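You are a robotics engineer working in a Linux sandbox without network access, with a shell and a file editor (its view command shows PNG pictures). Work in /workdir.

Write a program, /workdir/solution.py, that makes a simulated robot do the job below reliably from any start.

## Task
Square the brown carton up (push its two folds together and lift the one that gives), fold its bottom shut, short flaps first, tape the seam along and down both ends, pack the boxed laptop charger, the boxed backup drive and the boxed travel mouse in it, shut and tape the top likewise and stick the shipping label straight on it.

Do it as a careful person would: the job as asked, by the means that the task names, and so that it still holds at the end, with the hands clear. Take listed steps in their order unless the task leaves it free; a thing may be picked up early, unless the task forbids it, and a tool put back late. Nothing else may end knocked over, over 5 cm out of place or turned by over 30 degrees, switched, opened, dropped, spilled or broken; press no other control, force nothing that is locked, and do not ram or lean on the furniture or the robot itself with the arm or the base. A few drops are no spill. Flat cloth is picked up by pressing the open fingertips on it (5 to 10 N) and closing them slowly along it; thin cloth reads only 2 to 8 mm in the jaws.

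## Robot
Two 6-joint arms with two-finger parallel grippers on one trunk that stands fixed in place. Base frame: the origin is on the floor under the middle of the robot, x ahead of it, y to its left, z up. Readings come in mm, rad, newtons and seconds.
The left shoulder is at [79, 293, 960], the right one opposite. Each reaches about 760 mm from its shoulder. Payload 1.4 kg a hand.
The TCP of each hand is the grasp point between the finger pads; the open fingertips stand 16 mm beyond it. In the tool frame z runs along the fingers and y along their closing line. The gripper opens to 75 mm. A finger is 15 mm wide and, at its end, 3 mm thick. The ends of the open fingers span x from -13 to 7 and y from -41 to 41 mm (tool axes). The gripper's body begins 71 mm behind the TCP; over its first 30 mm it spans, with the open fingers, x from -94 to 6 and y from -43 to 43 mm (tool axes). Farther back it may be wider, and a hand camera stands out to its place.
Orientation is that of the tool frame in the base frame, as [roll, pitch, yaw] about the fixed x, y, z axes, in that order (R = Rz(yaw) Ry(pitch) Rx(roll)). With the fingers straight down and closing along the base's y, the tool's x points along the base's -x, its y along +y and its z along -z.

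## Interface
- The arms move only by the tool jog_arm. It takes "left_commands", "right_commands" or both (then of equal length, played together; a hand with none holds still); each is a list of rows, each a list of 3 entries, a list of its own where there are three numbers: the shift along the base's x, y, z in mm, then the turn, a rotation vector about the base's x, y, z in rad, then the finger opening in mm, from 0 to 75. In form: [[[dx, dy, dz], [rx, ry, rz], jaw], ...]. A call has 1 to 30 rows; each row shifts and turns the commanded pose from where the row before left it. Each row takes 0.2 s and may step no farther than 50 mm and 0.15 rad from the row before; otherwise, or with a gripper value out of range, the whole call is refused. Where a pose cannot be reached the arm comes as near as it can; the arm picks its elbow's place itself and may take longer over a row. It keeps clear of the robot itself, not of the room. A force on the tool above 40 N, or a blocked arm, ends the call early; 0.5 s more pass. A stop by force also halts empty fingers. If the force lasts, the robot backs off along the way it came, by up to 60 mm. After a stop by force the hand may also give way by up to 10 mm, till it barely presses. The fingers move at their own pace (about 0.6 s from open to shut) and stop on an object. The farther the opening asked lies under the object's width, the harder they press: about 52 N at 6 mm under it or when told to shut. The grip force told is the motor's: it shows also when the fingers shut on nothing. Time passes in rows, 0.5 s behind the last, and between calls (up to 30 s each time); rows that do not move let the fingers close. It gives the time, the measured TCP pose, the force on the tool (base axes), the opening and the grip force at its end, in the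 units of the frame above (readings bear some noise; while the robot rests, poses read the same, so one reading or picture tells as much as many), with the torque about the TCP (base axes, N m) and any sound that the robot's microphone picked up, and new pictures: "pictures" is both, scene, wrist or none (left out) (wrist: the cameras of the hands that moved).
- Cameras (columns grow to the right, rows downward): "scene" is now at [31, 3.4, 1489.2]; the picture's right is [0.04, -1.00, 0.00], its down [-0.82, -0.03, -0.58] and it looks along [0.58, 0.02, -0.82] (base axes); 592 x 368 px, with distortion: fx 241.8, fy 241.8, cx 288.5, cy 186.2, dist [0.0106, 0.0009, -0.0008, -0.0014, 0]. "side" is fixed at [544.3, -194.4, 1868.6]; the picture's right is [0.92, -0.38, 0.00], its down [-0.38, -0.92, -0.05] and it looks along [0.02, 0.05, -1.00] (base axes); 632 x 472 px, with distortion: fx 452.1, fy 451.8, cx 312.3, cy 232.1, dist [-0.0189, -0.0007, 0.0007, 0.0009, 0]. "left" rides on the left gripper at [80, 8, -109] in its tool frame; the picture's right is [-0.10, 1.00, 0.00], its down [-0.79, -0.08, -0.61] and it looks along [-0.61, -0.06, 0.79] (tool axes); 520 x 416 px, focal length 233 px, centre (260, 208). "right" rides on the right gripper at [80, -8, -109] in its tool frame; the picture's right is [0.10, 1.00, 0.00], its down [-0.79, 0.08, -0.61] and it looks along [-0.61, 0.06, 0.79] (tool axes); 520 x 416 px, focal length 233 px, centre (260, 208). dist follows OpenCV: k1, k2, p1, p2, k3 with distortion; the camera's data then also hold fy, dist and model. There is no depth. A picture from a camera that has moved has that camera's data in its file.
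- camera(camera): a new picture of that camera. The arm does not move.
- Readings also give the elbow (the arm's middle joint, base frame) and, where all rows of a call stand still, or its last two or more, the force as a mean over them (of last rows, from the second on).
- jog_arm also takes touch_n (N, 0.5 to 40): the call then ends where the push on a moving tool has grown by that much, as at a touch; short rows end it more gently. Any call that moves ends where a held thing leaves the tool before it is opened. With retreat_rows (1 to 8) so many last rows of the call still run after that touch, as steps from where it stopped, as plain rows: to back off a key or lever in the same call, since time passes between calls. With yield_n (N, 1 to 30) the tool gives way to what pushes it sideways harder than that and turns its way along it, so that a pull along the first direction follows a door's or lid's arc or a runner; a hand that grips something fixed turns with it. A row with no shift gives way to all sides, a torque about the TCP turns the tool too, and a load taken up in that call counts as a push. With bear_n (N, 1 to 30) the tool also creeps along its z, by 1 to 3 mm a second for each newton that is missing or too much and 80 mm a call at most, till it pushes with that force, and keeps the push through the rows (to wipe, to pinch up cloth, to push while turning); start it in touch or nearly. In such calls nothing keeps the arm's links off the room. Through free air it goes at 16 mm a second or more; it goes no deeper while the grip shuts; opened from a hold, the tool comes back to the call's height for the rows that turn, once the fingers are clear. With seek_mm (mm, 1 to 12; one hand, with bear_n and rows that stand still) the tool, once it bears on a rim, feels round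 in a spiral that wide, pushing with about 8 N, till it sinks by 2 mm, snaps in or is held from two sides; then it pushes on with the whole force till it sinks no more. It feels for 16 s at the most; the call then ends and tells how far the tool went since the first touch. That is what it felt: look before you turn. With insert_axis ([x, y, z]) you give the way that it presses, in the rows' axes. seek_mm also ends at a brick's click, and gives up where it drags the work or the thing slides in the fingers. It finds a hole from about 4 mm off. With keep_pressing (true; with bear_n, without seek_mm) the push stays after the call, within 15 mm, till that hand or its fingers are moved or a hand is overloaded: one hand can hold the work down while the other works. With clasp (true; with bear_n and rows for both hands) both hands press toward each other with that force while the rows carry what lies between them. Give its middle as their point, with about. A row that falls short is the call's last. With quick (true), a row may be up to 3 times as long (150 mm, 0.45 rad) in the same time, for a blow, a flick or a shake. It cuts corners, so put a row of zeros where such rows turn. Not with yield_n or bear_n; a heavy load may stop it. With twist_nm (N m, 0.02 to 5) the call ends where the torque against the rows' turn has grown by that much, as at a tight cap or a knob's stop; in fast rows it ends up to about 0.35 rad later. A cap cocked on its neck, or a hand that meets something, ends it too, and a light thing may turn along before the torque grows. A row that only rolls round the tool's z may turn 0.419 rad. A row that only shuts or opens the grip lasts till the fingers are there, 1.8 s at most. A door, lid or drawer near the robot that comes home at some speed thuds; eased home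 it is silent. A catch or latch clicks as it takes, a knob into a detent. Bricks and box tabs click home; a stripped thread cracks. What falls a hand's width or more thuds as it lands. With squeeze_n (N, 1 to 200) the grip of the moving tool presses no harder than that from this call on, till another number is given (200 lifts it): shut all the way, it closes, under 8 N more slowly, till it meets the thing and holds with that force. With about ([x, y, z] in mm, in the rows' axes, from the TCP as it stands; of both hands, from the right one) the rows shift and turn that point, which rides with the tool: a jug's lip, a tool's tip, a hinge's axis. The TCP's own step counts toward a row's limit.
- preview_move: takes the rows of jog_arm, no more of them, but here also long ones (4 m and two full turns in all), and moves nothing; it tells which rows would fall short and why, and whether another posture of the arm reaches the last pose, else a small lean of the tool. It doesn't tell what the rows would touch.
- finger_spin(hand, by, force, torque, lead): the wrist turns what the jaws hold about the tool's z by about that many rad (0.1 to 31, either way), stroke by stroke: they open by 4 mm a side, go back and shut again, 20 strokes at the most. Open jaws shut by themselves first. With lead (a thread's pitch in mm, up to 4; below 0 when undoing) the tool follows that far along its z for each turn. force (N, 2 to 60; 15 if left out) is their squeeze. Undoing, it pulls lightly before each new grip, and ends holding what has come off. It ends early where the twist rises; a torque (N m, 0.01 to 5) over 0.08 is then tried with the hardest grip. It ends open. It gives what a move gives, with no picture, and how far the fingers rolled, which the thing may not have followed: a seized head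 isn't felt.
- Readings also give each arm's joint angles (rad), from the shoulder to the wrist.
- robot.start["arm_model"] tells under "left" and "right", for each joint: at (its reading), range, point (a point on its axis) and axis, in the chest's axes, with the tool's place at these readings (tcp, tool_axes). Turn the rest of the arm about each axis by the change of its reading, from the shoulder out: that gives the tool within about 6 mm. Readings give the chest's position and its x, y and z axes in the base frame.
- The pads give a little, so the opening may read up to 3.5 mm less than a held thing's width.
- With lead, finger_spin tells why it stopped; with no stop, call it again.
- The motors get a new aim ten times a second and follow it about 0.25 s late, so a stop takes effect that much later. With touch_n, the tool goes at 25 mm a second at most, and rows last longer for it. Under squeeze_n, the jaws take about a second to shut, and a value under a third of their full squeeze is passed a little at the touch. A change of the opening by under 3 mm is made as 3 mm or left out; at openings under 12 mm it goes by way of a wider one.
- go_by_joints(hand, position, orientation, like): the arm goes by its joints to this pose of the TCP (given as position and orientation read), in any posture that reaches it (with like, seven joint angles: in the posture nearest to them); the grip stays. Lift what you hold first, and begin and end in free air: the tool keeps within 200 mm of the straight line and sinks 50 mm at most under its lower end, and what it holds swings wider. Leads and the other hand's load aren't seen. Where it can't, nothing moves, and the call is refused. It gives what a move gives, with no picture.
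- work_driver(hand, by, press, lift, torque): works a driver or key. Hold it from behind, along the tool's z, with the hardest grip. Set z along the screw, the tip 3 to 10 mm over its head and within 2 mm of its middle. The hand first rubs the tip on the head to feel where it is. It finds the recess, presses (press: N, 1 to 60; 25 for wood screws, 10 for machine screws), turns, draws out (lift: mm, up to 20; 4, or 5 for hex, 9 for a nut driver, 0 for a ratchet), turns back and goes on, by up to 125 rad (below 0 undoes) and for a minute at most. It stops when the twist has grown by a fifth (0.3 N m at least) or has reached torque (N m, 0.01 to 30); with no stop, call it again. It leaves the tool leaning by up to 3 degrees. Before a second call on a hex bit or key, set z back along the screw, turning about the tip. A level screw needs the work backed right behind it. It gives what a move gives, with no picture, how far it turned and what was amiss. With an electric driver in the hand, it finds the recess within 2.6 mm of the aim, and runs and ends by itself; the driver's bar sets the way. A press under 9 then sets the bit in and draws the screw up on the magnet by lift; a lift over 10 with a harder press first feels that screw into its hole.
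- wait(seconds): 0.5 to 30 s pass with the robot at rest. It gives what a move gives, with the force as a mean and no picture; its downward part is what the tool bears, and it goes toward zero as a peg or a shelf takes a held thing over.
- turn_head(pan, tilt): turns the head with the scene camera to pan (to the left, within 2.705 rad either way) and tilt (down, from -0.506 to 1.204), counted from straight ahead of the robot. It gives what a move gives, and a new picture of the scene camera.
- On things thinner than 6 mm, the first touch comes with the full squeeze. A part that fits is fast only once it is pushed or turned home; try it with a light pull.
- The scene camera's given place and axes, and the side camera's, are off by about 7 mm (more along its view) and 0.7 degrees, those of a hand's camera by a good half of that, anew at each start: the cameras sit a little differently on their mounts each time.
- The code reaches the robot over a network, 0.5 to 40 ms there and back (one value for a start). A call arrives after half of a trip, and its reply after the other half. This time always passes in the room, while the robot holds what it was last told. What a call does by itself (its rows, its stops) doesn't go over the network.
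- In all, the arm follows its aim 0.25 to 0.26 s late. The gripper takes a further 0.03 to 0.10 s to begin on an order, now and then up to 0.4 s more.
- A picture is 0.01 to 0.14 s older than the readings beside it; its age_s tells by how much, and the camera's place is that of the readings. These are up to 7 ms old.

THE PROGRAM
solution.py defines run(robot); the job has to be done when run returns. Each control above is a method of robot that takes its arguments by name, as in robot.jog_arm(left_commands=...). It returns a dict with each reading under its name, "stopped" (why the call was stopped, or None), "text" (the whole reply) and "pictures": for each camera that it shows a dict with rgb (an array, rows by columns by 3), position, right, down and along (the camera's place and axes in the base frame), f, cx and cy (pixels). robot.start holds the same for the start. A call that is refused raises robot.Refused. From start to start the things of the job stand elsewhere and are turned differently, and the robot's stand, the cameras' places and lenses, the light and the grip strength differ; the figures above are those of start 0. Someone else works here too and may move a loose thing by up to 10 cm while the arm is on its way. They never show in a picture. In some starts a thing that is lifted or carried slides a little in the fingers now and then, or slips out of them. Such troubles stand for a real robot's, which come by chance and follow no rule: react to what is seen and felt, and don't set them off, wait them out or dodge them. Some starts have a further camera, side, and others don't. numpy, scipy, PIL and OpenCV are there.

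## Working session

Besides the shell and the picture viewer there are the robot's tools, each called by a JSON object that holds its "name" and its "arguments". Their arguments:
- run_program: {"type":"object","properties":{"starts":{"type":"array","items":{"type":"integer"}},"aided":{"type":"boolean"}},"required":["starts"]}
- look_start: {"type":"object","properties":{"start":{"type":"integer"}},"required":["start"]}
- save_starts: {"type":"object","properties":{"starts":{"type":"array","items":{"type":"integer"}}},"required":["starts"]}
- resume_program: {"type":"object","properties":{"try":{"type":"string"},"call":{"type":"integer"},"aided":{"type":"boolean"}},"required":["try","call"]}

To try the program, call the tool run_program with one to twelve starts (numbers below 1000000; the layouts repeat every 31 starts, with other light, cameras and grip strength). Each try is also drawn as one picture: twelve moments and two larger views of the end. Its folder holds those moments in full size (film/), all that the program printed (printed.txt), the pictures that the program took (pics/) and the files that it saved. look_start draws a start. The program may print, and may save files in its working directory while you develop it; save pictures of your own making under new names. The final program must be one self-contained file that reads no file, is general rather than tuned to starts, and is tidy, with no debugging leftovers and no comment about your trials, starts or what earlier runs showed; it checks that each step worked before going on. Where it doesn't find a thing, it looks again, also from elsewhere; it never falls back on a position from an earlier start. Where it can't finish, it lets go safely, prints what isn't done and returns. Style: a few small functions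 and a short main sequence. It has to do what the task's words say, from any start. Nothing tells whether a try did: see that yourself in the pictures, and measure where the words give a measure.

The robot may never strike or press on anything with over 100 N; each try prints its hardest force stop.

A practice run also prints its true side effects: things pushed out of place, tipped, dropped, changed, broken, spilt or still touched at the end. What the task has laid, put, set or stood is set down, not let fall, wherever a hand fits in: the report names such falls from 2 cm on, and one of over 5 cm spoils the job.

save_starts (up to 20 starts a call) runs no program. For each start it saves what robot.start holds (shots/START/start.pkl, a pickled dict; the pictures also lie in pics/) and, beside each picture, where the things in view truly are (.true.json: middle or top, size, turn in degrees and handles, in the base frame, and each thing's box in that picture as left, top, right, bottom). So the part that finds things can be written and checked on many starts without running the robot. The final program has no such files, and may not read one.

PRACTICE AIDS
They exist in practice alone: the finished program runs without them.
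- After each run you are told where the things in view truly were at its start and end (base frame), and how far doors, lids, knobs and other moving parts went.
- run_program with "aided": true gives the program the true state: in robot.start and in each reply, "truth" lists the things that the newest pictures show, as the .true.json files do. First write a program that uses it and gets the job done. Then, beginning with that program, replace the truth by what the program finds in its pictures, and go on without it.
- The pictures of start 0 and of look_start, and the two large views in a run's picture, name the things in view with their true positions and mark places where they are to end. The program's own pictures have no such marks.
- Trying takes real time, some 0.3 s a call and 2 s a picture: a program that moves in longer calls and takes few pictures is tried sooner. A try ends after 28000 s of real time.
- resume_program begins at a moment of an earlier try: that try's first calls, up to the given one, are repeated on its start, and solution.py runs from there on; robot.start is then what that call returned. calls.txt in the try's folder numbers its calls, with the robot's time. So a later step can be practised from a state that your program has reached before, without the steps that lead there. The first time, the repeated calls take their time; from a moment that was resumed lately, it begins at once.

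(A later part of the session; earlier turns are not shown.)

```bash
cd /workdir && cat src/62_square.py src/66_tape.py src/68_turn.py
```

```text
# ---------------------------------------------------------------- squaring the carton up

def lower_tip(tool, jaw):
    return TIP - (jaw / 2 + 3) * Y * np.sign(tool[2, 1])


def toward_low_fold(pose, slope):
    """Frame of the right hand as it works on the high fold."""
    heading = min(pose[2] + 180, 72)
    return frame(mix(level(heading), -Z, slope), level(heading + 90))


def stop_paths(pose):
    _, u, v = placed(pose)
    for off, place in product((0, 15, 30), (0, -15, 15, -30, 30)):
        tool = frame(mix(mix(u, v, off), -Z, 55), -v)
        foot = on_bench(pose) - (LONG / 2 + 11 + off / 6) * u + place * v
        yield [Aim(foot + up * Z, tool, 0, at=lower_tip(tool, 0)) for up in (70, 6, 0)]


def stop_low_fold(bot):
    """Stand the left fingertips on the bench, as a stop for the low fold."""
    go(bot, 'right', REST)
    before = bot.belief['carton']
    aims = choose(bot, 'left', stop_paths(before), [obstacles(bot, ['carton'])], enough=10)
    go(bot, 'left', aims[0])
    confirm(bot, 'carton', 'left')
    _, low, stop = (carried(aim, before, bot.belief['carton']) for aim in aims)
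    bot.move(15, left=low)
    bot.move(5, left=stop._replace(force=-3 * Z))
    bot.move(left=stop._replace(force=6 * level(before[2]) - 16 * Z))


def crack(bot, push):
    """Push the high fold toward the stop with a finger's edge, and lift it till the carton gives."""
    pose = [*bot.belief['carton'][:3], 2]
    u = level(pose[2])
    high, tool = creases(pose)[2], toward_low_fold(pose, 55)
    under = lower_tip(tool, 0)
    edge, beside = 2 * TIP - under, on_bench(high + 18 * u)
    go(bot, 'right', Aim(beside + 70 * Z, tool, 0, at=under))
    bot.move(15, right=Aim(beside + 6 * Z, tool, at=under))
    bot.move(5, right=Aim(beside - 3 * Z, tool, None, -2 * Z, under))
    height = high[2] + 0.5 + bot.where('right', under).point[2] - BENCH
    for _ in range(4):
        bot.move(12, hold=0, right=Aim(high + 30 * u + Z, tool, at=edge))
        bot.move(7, right=[Aim(high + out * u, tool, at=edge) for out in (25, -20)])
        miss = bot.where('right', edge).point[2] - height
        if abs(miss) < 1.3:
            break
        high[2] -= 0.8 * miss
    for force in (7, 14, push):
        start = bot.where('right', edge).point
        start += np.cross(u, np.cross(bot.aims['right'].point - start, u))
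        bot.move(right=Aim(start, tool, None, -force * u - Z, edge))
    for angle in (8, 14, 20, 26, 36, 46):
        given = np.linalg.norm(bot.where('right', edge).point - start + 360 * u) < 349
        if angle < 30 or given:
            point = start + SHORT * (mix(u, Z, angle) - mix(u, Z, 2))
            bot.move(8, right=Aim(point, tool, None, -(6 if given else push) * mix(u, Z, angle / 2.5), edge))
    bot.move(12, right=Aim(start + 8 * u + 25 * Z, tool, at=edge))
    bot.move(right=Aim(start + 30 * u + 80 * Z, tool, 44, at=edge))
    bot.belief.set('carton', [*pose[:3], 16 if given else 2], [1] * 4, tube_shape)
    glance(bot, ['right'], 'carton', [5, 5, 2, 6], (30, 20, 12, 6, 4))
    bot.note('cracked', given, bot.belief['carton'])
    if bot.belief['carton'][3] < 5:
        raise Trouble('the carton does not give')


def fold_over(bot):
    """Fork the high fold and swing it up and well past square, so that it springs back to square."""
    pose, slope, jaw = bot.belief['carton'], 62, 44
    u, foot, tool = level(pose[2]), creases(pose)[1], toward_low_fold(pose, slope)

    def fork(angle, force, clear=ZERO):
        corner = foot + SHORT * mix(u, Z, angle) + 2 * (u + Z)
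        point = corner - jaw * np.cos(np.radians(slope)) * (Z + u / np.tan(np.radians(max(slope, angle))))
        return Aim(np.maximum(point, on_bench(point, 6)) + clear, tool, jaw, force, lower_tip(tool, jaw - 6))
    bot.move(15, right=[fork(pose[3], ZERO, 30 * u + 40 * Z), fork(pose[3], ZERO, 30 * u + 6 * Z),
                        fork(pose[3], ZERO, 5 * Z)])
    bot.show('forked')
    bot.move(10, right=[fork(angle, -4 * u, 4 * Z) for angle in np.linspace(pose[3], 75, 5)[1:]]
             + [fork(90, -4 * u - 8 * Z)])
    bot.show('up')
    bot.move(left=bot.shifted('left', -6 * u + 4 * Z, force=ZERO))
    bot.move(left=bot.shifted('left', -70 * u + 100 * Z))
    go(bot, 'left', REST)
    succeeds(partial(bot.move, 10, right=[fork(angle, -2 * u - 11 * Z) for angle in (105, 120, 130, 138)]))
    bot.show('over')
    dwell = [0.5, 8, 30][int(abs(bot.robot.start['right_position'][0]) * 10) % 3]  # DEV
    bot.note('dwell', dwell)
    bot.robot.wait(seconds=dwell)  # DEV
    bot.move(12, right=[fork(angle, -6 * Z) for angle in (125, 110, 95)] + [fork(88, ZERO)])
    bot.move(15, right=bot.shifted('right', 60 * u + 45 * Z))
    bot.show('let go')
    bot.belief.mean[bot.belief.slots['carton'][3]] = 87
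    watch_carton(bot, [10, 10, 5, 5])


def open_fold(bot, pushes):
    slide_flat(bot)
    stop_low_fold(bot)
    crack(bot, next(pushes))


def square_up(bot):
    persist(bot, 'gun', ['right'], park_gun)
    persist(bot, 'carton', HANDS, open_fold, cycle((22, 25, 28)), tries=6)
    fold_over(bot)


def tip_up(bot, hinge, ahead, place, height):
    """Lift the lying carton by the upper long flap that points at the robot, and stand it on its far end.

    height is that of the flap's hinge once the carton stands.
    """
    onward, width = level(place[2] - 90), SHORT + 1.5 * BOARD

    def tilted(angle):
        return on_bench(place) + (26 - width / 2) * onward + turn(np.cross(onward, Z), angle) @ (width * onward + height * Z)
    stages = [(hinge - 85 * ahead + 30 * Z, ahead, 35), (hinge - 75 * ahead - 12 * Z, ahead, 32),
              (hinge - 12 * Z, ahead, 32), (hinge, ahead, 32), (hinge + 50 * Z + 10 * ahead, ahead, 55),
              (tilted(35) + 16 * Z, onward, 72), *((tilted(angle), onward, 72) for angle in (31, 20, 11, 1)),
              (tilted(1) + 70 * Z - 45 * onward, onward, 72)]

    def path(lean, side):
        return [Aim(hinge - 42 * mix(way, -Z, slope), frame(mix(mix(way, -Z, slope), np.cross(way, Z), lean),
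                                                            side * np.cross(way, Z)), at=ZERO) for hinge, way, slope in stages]
    go(bot, 'left', REST)
    aims = choose(bot, 'right', (path(lean, side) for lean in (0, 15, -15, 30, -30) for side in (1, -1)),
                  [obstacles(bot, ['carton'])], enough=14)
    go(bot, 'right', aims[0]._replace(jaw=75))
    bot.move(15, right=aims[1:4])
    if not 0.7 < bot.grip('right', 0) < 8:
        raise Trouble('the flap is not in the fingers')
    bot.move(12, right=aims[4])
    bot.move(12, hold=2, right=aims[5])
    bot.move(8, right=aims[6:8])
    bot.grip('right', 30)
    bot.move(8, right=aims[8:10])
    bot.grip('right', 45)
    bot.move(15, right=aims[10])
    bot.belief.set('carton', [*place, 0, 0, 0, 0, -5], [1] * 8, partial(box_shape, height))


def work_place(bot):
    return inboard(bot, np.array([462, -170, 132]), 120)


def watch_carton(bot, slack):
    return watch(bot, 'carton', on_bench(bot.belief['carton'], 90), slack)


def stand_tube(bot):
    """Stand the squared carton on its top flaps; it sways as it is set down."""
    pose, place = bot.belief['carton'], work_place(bot)
    ahead, sway = placed(pose)[2], -30 * level(place[2])
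    hinge = np.mean(creases(pose)[2:], 0) + BOARD / 2 * Z - WALL / 2 * ahead
    tip_up(bot, hinge, ahead, place + sway, UPSIDE_DOWN)
    bot.belief.mean[bot.belief.slots['carton'][:3]] = place
    watch_carton(bot, [15, 15, 8, 8, 5, 5, 5, 10])


# ---------------------------------------------------------------- taping

END_WALL, TAPE_DOWN = LONG / 2 + BOARD + 12, -47.0
ROLLER_PUSH, WALL_HOLD = 6.0, 27.0


def roller_aim(bot, along, height, tilt, force=ZERO):
    """The gun upright over the seam, its roller's axis so far along the carton and over its top.

    At tilt 0 the gun points straight down; with a negative tilt its handle leads the way.
    """
    pose = bot.belief['carton']
    ahead = level(pose[2])
    x, y = mix(-Z, ahead, tilt), mix(-ahead, -Z, tilt)
    point = on_bench(pose, rim(bot) + BOARD / 2 + height) + along * ahead
    return Aim(point, np.column_stack([x, y, np.cross(x, y)]) @ WORK_GRASP, None, force, WORK_GRASP.T @ (ROLLER - HANDLE))


def gun_tilt(along):
    return np.interp(along, [-100, 0, 100], [18, 0, -57])


def gun_walls(aim):
    """The held gun as obstacles."""
    axes = aim.tool @ WORK_GRASP.T
    parts = [(np.mean(part, 1), np.ptp(part, 1) / 2) for part in GUN_PARTS]
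    return [(*faces(slab('red', tcp_of(aim) + axes @ (middle - HANDLE - half * Z), *(axes * half * [1, 1, 2]).T)), False)
            for middle, half in parts]


class Roller:
    """Steers the gun's roller over the carton; lead makes up for the arm's lag, shift for the carton's place."""

    def __init__(self, bot):
        self.bot, self.shift, self.lead = bot, ZERO, ZERO

    def aim(self, along, height, tilt, force):
        aim = roller_aim(self.bot, along, height, tilt, force)
        return aim._replace(point=aim.point + self.shift + self.lead)

    def to(self, along, height, out=ZERO, push=ROLLER_PUSH, within=20):
        """Bring the roller to a place; out is the normal of the face that it presses on."""
        bot = self.bot
        for _ in range(6):
            self.lead = self.lead - (self.lead @ out) * out
            aim = self.aim(along, height, gun_tilt(along), -push * out)
            bot.move(6, right=aim)
            miss = bot.where('right', aim.at).point - aim.point + self.lead
            m = level(bot.belief['carton'][2]); F = np.array([m, np.cross(m, Z), Z])  # DEV
            bot.note(along, height, 'miss', *[np.round(F @ v).astype(int) for v in (miss, self.lead, self.shift, bot.force('right'))])
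            if abs(miss @ out) > 14 or np.linalg.norm(miss) > 30:
                break
            self.shift = self.shift + 0.7 * (miss @ out) * out
            self.lead = np.clip(self.lead - 0.6 * miss, -25, 25)
            if np.linalg.norm(miss) < within:
                return
        raise Trouble('the roller has left its track')

    def lay(self, places, out, rips, ease_off=True):
        """Roll through places on a face; the tape is heard to rip off its roll as it sticks."""
        self.bot.heard.clear()
        for place, push in [(places[0], 3), *product(places, [ROLLER_PUSH])] + [(places[-1], 3)] * ease_off:
            self.to(*place, out, push)
        self.bot.note('heard', self.bot.heard)
        if self.bot.heard.count('rip') < rips:
            raise Trouble('the tape does not stick')

    def cut(self, out):
        """Tilt the gun on the far end till its blade parts the tape."""
        self.bot.heard.clear()
        for tilt in (-50, -44, -39, -35, -31):
            self.bot.move(6, right=self.aim(END_WALL, TAPE_DOWN, tilt, -ROLLER_PUSH * out))
            if 'snap' in self.bot.heard:
                self.bot.move(10, right=[self.aim(END_WALL + off, TAPE_DOWN, tilt, ZERO) for off, tilt in ((8, tilt), (30, -57))])
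                return
        raise Trouble('the tape is not cut')


def hold_beside_seam(bot):
    """Move the left hand off the seam, to press on the far flap out of the gun's way."""
    heading = bot.belief['carton'][2]
    passes = [roller_aim(bot, along, 13, gun_tilt(along)) for along in (-30, 20, 60, 100)]
    passes += [roller_aim(bot, END_WALL + off, height, tilt) for off, height, tilt in
               ((0, 0, -57), (0, TAPE_DOWN, -57), (0, TAPE_DOWN, -35), (30, TAPE_DOWN, -57))]
    spots = (Aim(on_flap(bot, FAR, 90, 18, along, 2), reaching(heading - off, slope, roll), 0)
             for along in (35, 55, 15) for slope in (40, 30, 50) for off in (220, 210, 230, 200, 190) for roll in (-45, -90, 0))
    spot = choose(bot, 'left', ([spot] * len(passes) for spot in spots),
                  [scene_with(bot, {}, range(4)) + gun_walls(aim) for aim in passes], passes, 14)[0]
    withdraw(bot, 'left')
    bot.move(left=[spot._replace(point=spot.point + 70 * Z), spot._replace(point=spot.point + 10 * Z)])
    bot.move(5, left=spot)
    bear_down(bot, 10)


def bear_down(bot, force):
    bot.move(left=bot.shifted('left', force=-force * Z))


def tape_seam(bot):
    """While the left hand holds the long flaps, tape up the right end, along the seam and down the left end."""
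    along, roller = level(bot.belief['carton'][2]), Roller(bot)
    persist(bot, 'gun', ['right'], fetch_gun)
    bot.move(right=bot.shifted('right', 75 * Z))
    start = roller_aim(bot, -190, 40, 5)
    aside = inverse('right', tcp_of(start), start.tool)[0] - [0.35, 0, 0, 0, 0, 0]
    bot.travel(hold=0, right=aside)
    bot.travel(right=start)
    bot.move(15, right=[roller_aim(bot, -END_WALL - off, TAPE_DOWN, 18) for off in (35, 8)])
    bear_down(bot, WALL_HOLD)
    roller.to(-END_WALL - 6, TAPE_DOWN, within=5)
    roller.lay([(-END_WALL, height) for height in np.linspace(TAPE_DOWN, -8, 5)], -along, 2)
    roller.to(-END_WALL - 1, 8)
    bear_down(bot, 12)
    check_carton(bot)
    roller.shift = ZERO
    roller.to(-END_WALL + 5, 18, within=5)
    roller.to(-97, 18, within=6)
    roller.lead = roller.lead - (roller.lead @ along) * along
    roller.lay([(place, 13) for place in range(-95, -30, 10)], Z, 2)
    hold_beside_seam(bot)
    roller.lay([(place, 13) for place in range(-30, 91, 10)], Z, 4, ease_off=False)
    if all(succeeds(roller.to, 100, 13, Z, push) for push in (ROLLER_PUSH, 3)):
        roller.to(104, 17)
        roller.to(END_WALL - 2, 14, within=4)
    roller.to(END_WALL + 5, -4, within=4)
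    bear_down(bot, WALL_HOLD)
    roller.lay([(END_WALL, height) for height in np.linspace(-8, TAPE_DOWN, 5)], along, 2)
    roller.cut(along)
    withdraw(bot, 'left')
    go(bot, 'left', REST)
    bot.move(right=[roller_aim(bot, *stop) for stop in ((END_WALL + 30, 60, -57), (0, 75, -10), (-150, 70, -5))])
    bot.travel(hold=0, right=aside)
    park = inboard(bot, PARKING, 85)
    bot.travel(right=gun_aim(park, WORK_GRASP, 120))
    lay_gun(bot, WORK_GRASP, park)
    watch_carton(bot, [8, 8, 4, 1, 1, 1, 1, 1])


# ---------------------------------------------------------------- turning the carton over

AXLE_HEIGHT, AXLE_OFF, CLASP = 100.0, 50.0, 12.0


def foremost(tool, direction):
    """The corner of the shut fingertips that leads in a direction."""
    return TIP + np.clip(tool.T @ direction * 5, -1, 1) * [10, 3, 0]


def roll_over(bot, place):
    """Lift the carton between two fingertips on its ends, near the near wall, so that it swings onto its far wall."""
    pose, solids = bot.belief['carton'], bot.belief.solids('carton')
    along, around = level(pose[2]), obstacles(bot, ['carton'])
    axle, lying = on_bench(pose, AXLE_HEIGHT) + AXLE_OFF * level(pose[2] + 90), SHORT / 2 + BOARD + AXLE_OFF
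    heights = AXLE_HEIGHT + np.array([0, 5, 12, 24, 36, 48, 58, 66, 70, 60, 45, lying - AXLE_HEIGHT])
    middles = [on_bench(axle + share * (on_bench(place) - axle), height) for share, height in zip(np.linspace(0, 1, 12), heights)]
    scenes = [around + [(normals @ spin.T, offsets - normals @ axle + normals @ spin.T @ middle, True)
                        for normals, offsets in map(faces, solids)]
              for middle, angle in zip(middles, (0, 2, 6, 12, 20, 30, 45, 65, 80, 90, 90, 90)) for spin in [turn(along, angle)]]

    def pivots(hand):
        inward = -SIDE[hand] * along
        for tool in sorted((tool for tool in TOOLS if inward @ tool[:, 2] > 0.4), key=lambda tool: -inward @ tool[:, 2]):
            yield [Aim(middle - (LONG / 2 + BOARD + off) * inward, tool, 0, at=foremost(tool, inward))
                   for middle, off in zip(middles + middles[::11], [0] * 12 + [26] * 2)]
    paths = {hand: choose(bot, hand, pivots(hand), scenes + scenes[::11], enough=12)[:12] for hand in HANDS}
    leads = dict.fromkeys(HANDS, ZERO)

    def both(step, off=0, push=0):
        return {hand: aims[step]._replace(point=aims[step].point + leads[hand] + off * SIDE[hand] * along,
                                          force=-push * SIDE[hand] * along) for hand, aims in paths.items()}
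    for hand, aim in both(0, 26).items():
        go(bot, hand, aim)
    for step, off, push in [(0, 16, 0), (0, 8, 0), (0, 0, 0), (0, 0, CLASP / 2)] + [(k, 0, CLASP) for k in range(12)]:
        bot.move(6, **both(step, off, push))
        misses = {hand: bot.where(hand, aims[step].at).point - aims[step].point for hand, aims in paths.items()}
        leads = {hand: leads[hand] - 0.6 * (miss - (miss @ along) * along) for hand, miss in misses.items()}
        bot.note('clasp', step, *[np.round(np.array([along, np.cross(along, Z), Z]) @ v).astype(int) for v in (*misses.values(), *leads.values())])
        if step in (4, 6, 8, 10, 11): bot.show()  # DEV
        if push and (misses['right'] - misses['left']) @ along > 22:
            raise Trouble('the carton has slipped from the fingertips')
    bot.move(**both(-1))
    bot.move(10, **both(-1, 26))
    bot.belief.set('carton', [*place[:2], pose[2]], [1, 1, 1], lying_shape)


def lying_shape(pose):
    """The carton on its far wall, about the axle that it swung on; its top flaps point along v."""
    origin, u, v = placed(pose)
    half = (UPSIDE_DOWN + BOARD) / 2
    return [slab('card', origin + (AXLE_HEIGHT - half) * v, (LONG / 2 + BOARD) * u, half * v, (SHORT + 2 * BOARD) * Z)]


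def turn_over(bot):
    """Turn the carton onto its taped bottom, in two quarter turns."""
    place = work_place(bot)
    roll_over(bot, place)
    watch_carton(bot, [12, 12, 6])
    bot.mark('lying')
    origin, _, v = placed(bot.belief['carton'])
    tip_up(bot, origin + (AXLE_HEIGHT - FLAP) * v + (SHORT + 1.5 * BOARD) * Z, -v, place, UPRIGHT)
    watch_carton(bot, [15, 15, 8, 1, 5, 5, 5, 10])
```

```bash
cd /workdir && mkdir -p backup && cp -r src backup/src_w15 && sed -n 1,337p src/20_sight.py
```

```text
# ---------------------------------------------------------------- estimating from pictures

Solid = namedtuple('Solid', 'colour corners')
ARM_SIGMA = np.r_[[0.009] * 3, [0.035] * 3, 8, 4, 3, [4] * 3, [0.006] * 3]
HEAD_SIGMA = np.r_[[7] * 3, [0.012] * 3]
JITTER = np.r_[[0.0022] * 3, [0.0042] * 3]


class Belief:
    """All that is estimated (arm errors, camera mounts, things), as one Gaussian in named blocks."""

    def __init__(self):
        self.mean, self.cov, self.slots, self.shapes = np.zeros(0), np.zeros((0, 0)), {}, {}

    def __getitem__(self, name):
        return self.mean[self.slots[name]]

    def set(self, name, value, sigma, shape=None):
        self.drop(name)
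        self.slots[name] = len(self.mean) + np.arange(len(sigma))
        self.mean = np.r_[self.mean, np.broadcast_to(value, len(sigma))]
        self.cov = np.pad(self.cov, (0, len(sigma)))
        self.loosen(name, sigma)
        if shape:
            self.shapes[name] = shape

    def loosen(self, name, sigma):
        self.cov[self.slots[name], self.slots[name]] += np.square(sigma)

    def drop(self, name):
        self.shapes.pop(name, None)
        gone = self.slots.pop(name, None)
        if gone is not None:
            self.mean = np.delete(self.mean, gone)
            self.cov = np.delete(np.delete(self.cov, gone, 0), gone, 1)
            self.slots = {k: v - len(gone) * (v[0] > gone[0]) for k, v in self.slots.items()}

    def solids(self, name):
        return self.shapes[name](self[name])


class View:
    """A picture, its colour classes, and where its camera is believed to be."""

    def __init__(self, camera, picture, joints=None, mount=None):
        self.camera, self.joints, self.mount = camera, joints, mount
        self.rgb = cv2.GaussianBlur(np.asarray(picture['rgb'], np.float32), (0, 0), 0.8)
        self.focal = np.array([picture['f'], picture.get('fy', picture['f'])])
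        self.centre = np.array([picture['cx'], picture['cy']])
        self.dist = picture.get('dist', np.zeros(5))
        self.told = camera_pose(picture)
        self.eye, self.axes = self.told
        self.masks, self.unhidden = {}, np.ones(self.rgb.shape[:2], bool)

    def place(self, belief, jitter=0.0):
        """Put the camera where it is believed; returns how it moves with its block and jitter."""
        block = belief[self.camera]
        if self.joints is None:
            self.eye, self.axes = self.told[0] + block[:3], rot(block[3:]) @ self.told[1]
            return np.eye(6), np.zeros((6, 6))
        points, tool, axes = true_arm(self.camera, self.joints + jitter, block)
        self.eye = points[-1] + tool @ (self.mount[0] + block[9:12])
        self.axes = tool @ rot(block[12:]) @ self.mount[1]
        by_joint = np.vstack([np.cross(axes, self.eye - points[:6]).T, axes.T])
        return np.hstack([by_joint, np.eye(6, 3), np.kron(np.eye(2), tool)]), by_joint

    def project(self, points):
        local = (points - self.eye) @ self.axes
        xy = local[..., :2] / np.maximum(local[..., 2:], 1.0)
        k1, k2, p1, p2, k3 = self.dist
        r2 = np.minimum(np.square(xy).sum(-1, keepdims=True), 4)
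        skew = np.array([p2, p1])
        xy = xy * (1 + r2 * (k1 + r2 * (k2 + r2 * k3)) + 2 * (xy @ skew)[..., None]) + r2 * skew
        return self.centre + self.focal * xy

    def sample(self, image, points):
        return read_at(image, self.project(points))

    def hide(self, centres, radii):
        """Leave out what some balls cover."""
        covered, depths = np.zeros(self.unhidden.shape, np.uint8), (centres - self.eye) @ self.axes[:, 2]
        for pixel, radius, depth in zip(self.project(centres), radii, depths):
            if depth > radius + 20:
                cv2.circle(covered, tuple(pixel.round().astype(int).tolist()), int(self.focal[0] * radius / depth + 2), 1, -1)
        self.unhidden &= covered == 0

    def bench_colour(self):
        ground = self.sample(self.rgb, bench_grid(0, 10)[25:60, 25:125]).reshape(-1, 3)
        ground = ground[ground.min(1) > 40]
        low, high = np.percentile(ground.min(1), [75, 92])
        return np.median(ground[(ground.min(1) >= low) & (ground.min(1) <= high)], 0)

    def classify(self, bench_colour):
        """Sort the pixels by their colour relative to that of the bench top."""
        logs = np.log((self.rgb + 4) / (bench_colour + 4))
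        red, blue, light = logs[..., 0] - logs[..., 1], logs[..., 2] - logs[..., 1], logs.mean(2)
        off_mat, off_roll = np.hypot(red + 0.385, blue + 0.07), red - 0.13 + 0.53 * blue
        masks = dict(
            mat=(off_mat < 0.08) & (light > -1.4),
            bench=(abs(red) < 0.09) & (abs(blue) < 0.12) & (light > -0.6),
            card=(np.hypot(red - 0.17, blue + 0.21) < 0.08) & (light > -1.8),
            blue=(blue > 0.2) & (red < -0.09),
            green=(red < -0.14) & (abs(blue - 0.39 * red - 0.07) < 0.09) & (off_mat > 0.06),
            orange=(red > 0.15) & (blue < -0.6 * red) & (off_roll > np.interp(blue, [-0.34, -0.3, 0], [-0.15, 0.02, -0.13]))
            & ((red > 0.25) | (blue > -0.33)),
            red=(red > 0.55) & (blue > -0.25),
            dark=(light < -0.8) & (abs(red + 0.03) < 0.15) & (blue > -0.11) & (blue < 0.21),
            white=(light > -0.3) & (abs(red + 0.04) < 0.06) & (blue > 0.045))
        for colour in ('blue', 'green', 'orange'):
            masks[colour] = binary_fill_holes(masks[colour])
        masks['open'] = self.unhidden
        if self.joints is not None:
            blobs = cv2.connectedComponents(masks['dark'].astype(np.uint8))[1]
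            hand = (blobs == np.bincount(blobs[-60:].ravel(), masks['dark'][-60:].ravel()).argmax())
            masks['open'] = self.unhidden & (cv2.dilate(hand.astype(np.uint8), np.ones((5, 5))) == 0)
        self.masks = {name: (mask & masks['open']).astype(np.float32) for name, mask in masks.items()}

    def beside(self, colour):
        """What may lie next to the outline of a solid of this colour."""
        if colour in ('mat', 'white'):
            return self.masks['bench' if colour == 'mat' else 'dark']
        return self.masks['open'] * (1 - self.masks[colour]) * (1 - self.masks['dark'])


def camera_pose(picture):
    u, _, vt = np.linalg.svd(np.column_stack([picture[k] for k in ('right', 'down', 'along')]))
    return np.array(picture['position'], float), u @ vt


def read_at(image, pixels):
    return cv2.remap(image, pixels.astype(np.float32), None, cv2.INTER_LINEAR)


def bench_grid(height, step):
    x, y = np.meshgrid(np.arange(100, 850, step), np.arange(-850, 550, step), indexing='ij')
    return np.dstack([x, y, np.full(x.shape, BENCH + height)])


def prism(colour, outline, rise):
    """A convex solid: an outline and the same outline shifted by rise."""
    return Solid(colour, np.vstack([outline, np.asarray(outline) + rise]))


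def slab(colour, middle, half_a, half_b, rise):
    return prism(colour, middle + np.array([half_a + half_b, half_b - half_a,
                                            -half_a - half_b, half_a - half_b]), rise)


def faces(solid):
    """Outward normals and offsets of a solid's sides, then of its two ends."""
    first, second = np.split(solid.corners, 2)
    along = np.roll(first, -1, 0) - first
    normals = np.vstack([np.cross(along, second - first), [np.cross(along[0], along[1])] * 2])
    on_face = np.vstack([first, first[:1], second[:1]])
    normals *= (np.sign((normals * (on_face - solid.corners.mean(0))).sum(1))
                / np.linalg.norm(normals, axis=1))[:, None]
    return normals, (normals * on_face).sum(1)


def ray_depth(solid, eye, rays):
    """How far rays from the eye go before they meet the solid (inf where they miss it)."""
    normals, offsets = faces(solid)
    rate = rays @ normals.T + 1e-12
    depth = (offsets - normals @ eye) / rate
    enter, leave = np.where(rate < 0, depth, 0).max(1), np.where(rate > 0, depth, np.inf).min(1)
    return np.where(enter < leave, enter, np.inf)


def outline_edges(solid, eye):
    """Index pairs of the corners between which the solid's outline runs."""
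    normals, offsets = faces(solid)
    seen = normals @ eye > offsets
    n = len(seen) - 2
    return [pair for k in range(n) for pair, other in (
        ((k, (k + 1) % n), n), ((n + k, n + (k + 1) % n), n + 1), ((k, n + k), (k - 1) % n))
        if seen[k] != seen[other]]


def outline_points(view, solids, others):
    """Points on the visible outline: solid index, corner weights, outward direction, edge number."""
    corners = np.vstack([solid.corners for solid in solids])
    rows, first = [], 0
    for index, solid in enumerate(solids):
        for i, j in outline_edges(solid, view.eye):
            a, b = solid.corners[i], solid.corners[j]
            count = int(np.linalg.norm(b - a) / 7 + 0.5)
            if count:
                out = unit(np.cross(a - view.eye, b - view.eye))
                out *= np.sign(out @ (a - solid.corners.mean(0)))
                rows += [(index, first + i, first + j, (k + 0.5) / count, *out) for k in range(count)]
        first += len(solid.corners)
    rows = np.array(rows)
    index, i, j = rows[:, :3].astype(int).T
    weights = np.eye(first)[i] * (1 - rows[:, 3:4]) + np.eye(first)[j] * rows[:, 3:4]
    rays = weights @ corners - view.eye
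    pixels = view.project(weights @ corners)
    keep = (rays @ view.axes[:, 2] > 40) & (pixels > 4).all(1)
    keep &= (pixels < np.array(view.rgb.shape[1::-1]) - 5).all(1)
    rays += rows[:, 4:] * (rays @ view.axes[:, 2:]) * 3 / view.focal[0]
    colours = np.array([solid.colour for solid in solids])[index]
    for solid in solids + others:
        depth = ray_depth(solid, view.eye, rays)
        keep &= (depth > 0.995) & (np.isinf(depth) | (colours != solid.colour))
    return colours[keep], weights[keep], rows[keep, 4:], (i * first + j)[keep]


Match = namedtuple('Match', 'name weights pixels normals trust expected')


def match_outline(view, belief, name, reach):
    """Search across the thing's expected outline, up to reach pixels, for its colour's border."""
    solids = belief.solids(name)
    others = [solid for other in belief.shapes if other != name for solid in belief.solids(other)]
    colours, weights, outward, edge = outline_points(view, solids, others)
    if not len(edge):
        return Match(name, weights, np.zeros((0, 2)), np.zeros((0, 2)), np.zeros(0), 0)
    pixels = view.project(weights @ np.vstack([solid.corners for solid in solids]))
    normals = outward @ view.axes[:, :2]
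    normals /= np.linalg.norm(normals, axis=1)[:, None]
    steps = np.arange(-reach - 3, reach + 3.1, 0.5)
    lines = pixels[:, None] + steps[:, None] * normals[:, None]
    rgb = read_at(view.rgb, lines)
    slope = np.linalg.norm(rgb[:, 7:-5] - rgb[:, 5:-7], axis=2)
    score = np.zeros_like(slope)
    for colour in set(colours):
        border = read_at(view.masks[colour], lines)[:, :-12] * read_at(view.beside(colour), lines)[:, 12:]
        score[colours == colour] = (border * slope)[colours == colour]
    row, peak = np.arange(len(edge)), score.argmax(1).clip(1, score.shape[1] - 2)
    before, top, after = (slope[row, peak + k] for k in (-1, 0, 1))
    found = (score[row, peak] > 5) & (top >= before) & (top >= after)
    shift = steps[peak + 6] + 0.25 * (before - after) / np.minimum(before - 2 * top + after, -1e-3)
    crowd = np.bincount(edge, found)[edge]
    return Match(name, weights[found], (pixels + shift[:, None] * normals)[found], normals[found],
                 1 / (0.3 + 0.12 * crowd[found]), len(edge))


def corner_slopes(belief, name):
    """A thing's corners and their derivatives by its parameters."""
    def corners(values):
        return np.vstack([solid.corners for solid in belief.shapes[name](values)])
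    here = corners(belief[name])
    return here, np.dstack([(corners(belief[name] + step) - here) / 1e-3
                            for step in 1e-3 * np.eye(len(belief[name]))])


def misfit(view, belief, key, matches, shapes):
    """The matched points' distances from the outlines (pixels), and their Jacobian."""
    by_block, by_jitter = view.place(belief, belief[key])
    errors, jacobians = [], []
    for match in matches:
        corners, slopes = shapes[match.name]
        points = match.weights @ corners
        local = (points - view.eye) @ view.axes
        across = match.normals * view.focal / local[:, 2:]
        by_point = np.c_[across, -(across * local[:, :2]).sum(1) / local[:, 2]] @ view.axes.T
        by_camera = np.c_[-by_point, np.cross(by_point, points - view.eye)]
        jacobian = np.zeros((len(points), len(belief.mean)))
        jacobian[:, belief.slots[view.camera]] = by_camera @ by_block
        jacobian[:, belief.slots[key]] = by_camera @ by_jitter
        jacobian[:, belief.slots[match.name]] = np.einsum(
            'nk,nkp->np', by_point, np.tensordot(match.weights, slopes, 1))
        errors.append(((view.project(points) - match.pixels) * match.normals).sum(1))
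        jacobians.append(jacobian)
    return np.hstack(errors), np.vstack(jacobians)


def refine(belief, views, reaches, names=None, rough=False):
    """Fit the belief to the views; returns for each thing the share of its outline that fits."""
    names = names or list(belief.shapes)
    for key in range(len(views)):
        belief.set(key, 0, JITTER)
    prior, prior_info = belief.mean.copy(), np.linalg.inv(belief.cov)
    for reach in reaches:
        matches = []
        for key, view in enumerate(views):
            view.place(belief, belief[key])
            matches.append([match_outline(view, belief, name, reach) for name in names])
        for _ in range(3):
            shapes = {name: corner_slopes(belief, name) for name in names}
            info, pull, fits = prior_info.copy(), prior_info @ (belief.mean - prior), []
            for key, view in enumerate(views):
                errors, jacobian = misfit(view, belief, key, matches[key], shapes)
                weight = np.hstack([m.trust for m in matches[key]]) / (1 + (errors / (reach / 4)) ** 2)
                weight /= max(1, reach / 4) ** 2
                info += jacobian.T @ (jacobian * weight[:, None])
                pull += jacobian.T @ (errors * weight)
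                fits += np.split(abs(errors) < 1.5, np.cumsum([len(m.trust) for m in matches[key]])[:-1])
            belief.mean -= np.linalg.solve(info, pull)
    if not rough:
        belief.cov = np.linalg.inv(info)
    for key in range(len(views)):
        belief.drop(key)
    good = np.reshape([fit.sum() for fit in fits], (len(views), -1)).sum(0)
    expected = np.array([[m.expected for m in row] for row in matches]).sum(0)
    return dict(zip(names, good / (expected + 3)))


def top_view(views, colours, heights):
    """For each place on the bench, the share of the pictures that show these colours over it at both heights."""
    grids = [bench_grid(height - BENCH, 5) for height in heights]
    votes, voters = 0, 0.3
    for view in views:
        rays, mask = grids[1] - view.eye, np.max([view.masks[colour] for colour in colours], 0)
        good = (rays @ view.axes[:, 2] > 50) & (-rays[..., 2] > 0.35 * np.linalg.norm(rays, axis=2))
        good = good * np.min([view.sample(view.masks['open'], grid) for grid in grids], 0)
        votes = votes + good * np.min([view.sample(mask, grid) for grid in grids], 0)
        voters = voters + good
    return (votes / voters).astype(np.float32)


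def parts_of(solids):
    """The corners of a thing's parts: of its solids that share a colour and a level."""
    return [(colour, np.vstack([solid.corners for solid in group])) for (colour, _), group in
            groupby(solids, lambda solid: (solid.colour, solid.corners[:, 2].mean() // 20))]


def search(views, shape, turns, hint=(0, 0, 0)):
    """Slide and turn a shape's top view over the bench; returns its best [x, y, turn] and score.

    Poses near the hint are favoured.
    """
    parts, best, places = parts_of(shape(ZERO)), (None, -np.inf), bench_grid(0, 5)[..., :2]
    maps = [top_view(views, [colour for colour, _ in parts[k:]], np.percentile(corners[:, 2], [25, 75]))
            for k, (_, corners) in enumerate(parts)]
    half = int(max(np.hypot(*corners[:, :2].T).max() for _, corners in parts) / 5) + 6
    for angle in turns:
        score = 0.12 * (np.linalg.norm(places - hint[:2], axis=2) < 12) * (abs(wrap(angle - hint[2], 180)) < 9)
        for seen, (_, corners) in zip(maps, parts_of(shape([0, 0, angle]))):
            hull = cv2.convexHull(np.round((corners[:, 1::-1] / 5 + half) * 8).astype(np.int32))
            stamp = cv2.fillConvexPoly(np.zeros((2 * half + 1,) * 2, np.float32), hull, 1.0, shift=3)
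            rim = cv2.dilate(stamp, np.ones((7, 7))) - stamp
            score = score + cv2.filter2D(seen, -1, (stamp - rim) / stamp.sum() / len(parts), borderType=cv2.BORDER_CONSTANT)
        if score.max() > best[1]:
            best = np.r_[places.reshape(-1, 2)[score.argmax()], angle], score.max()
    return best
```

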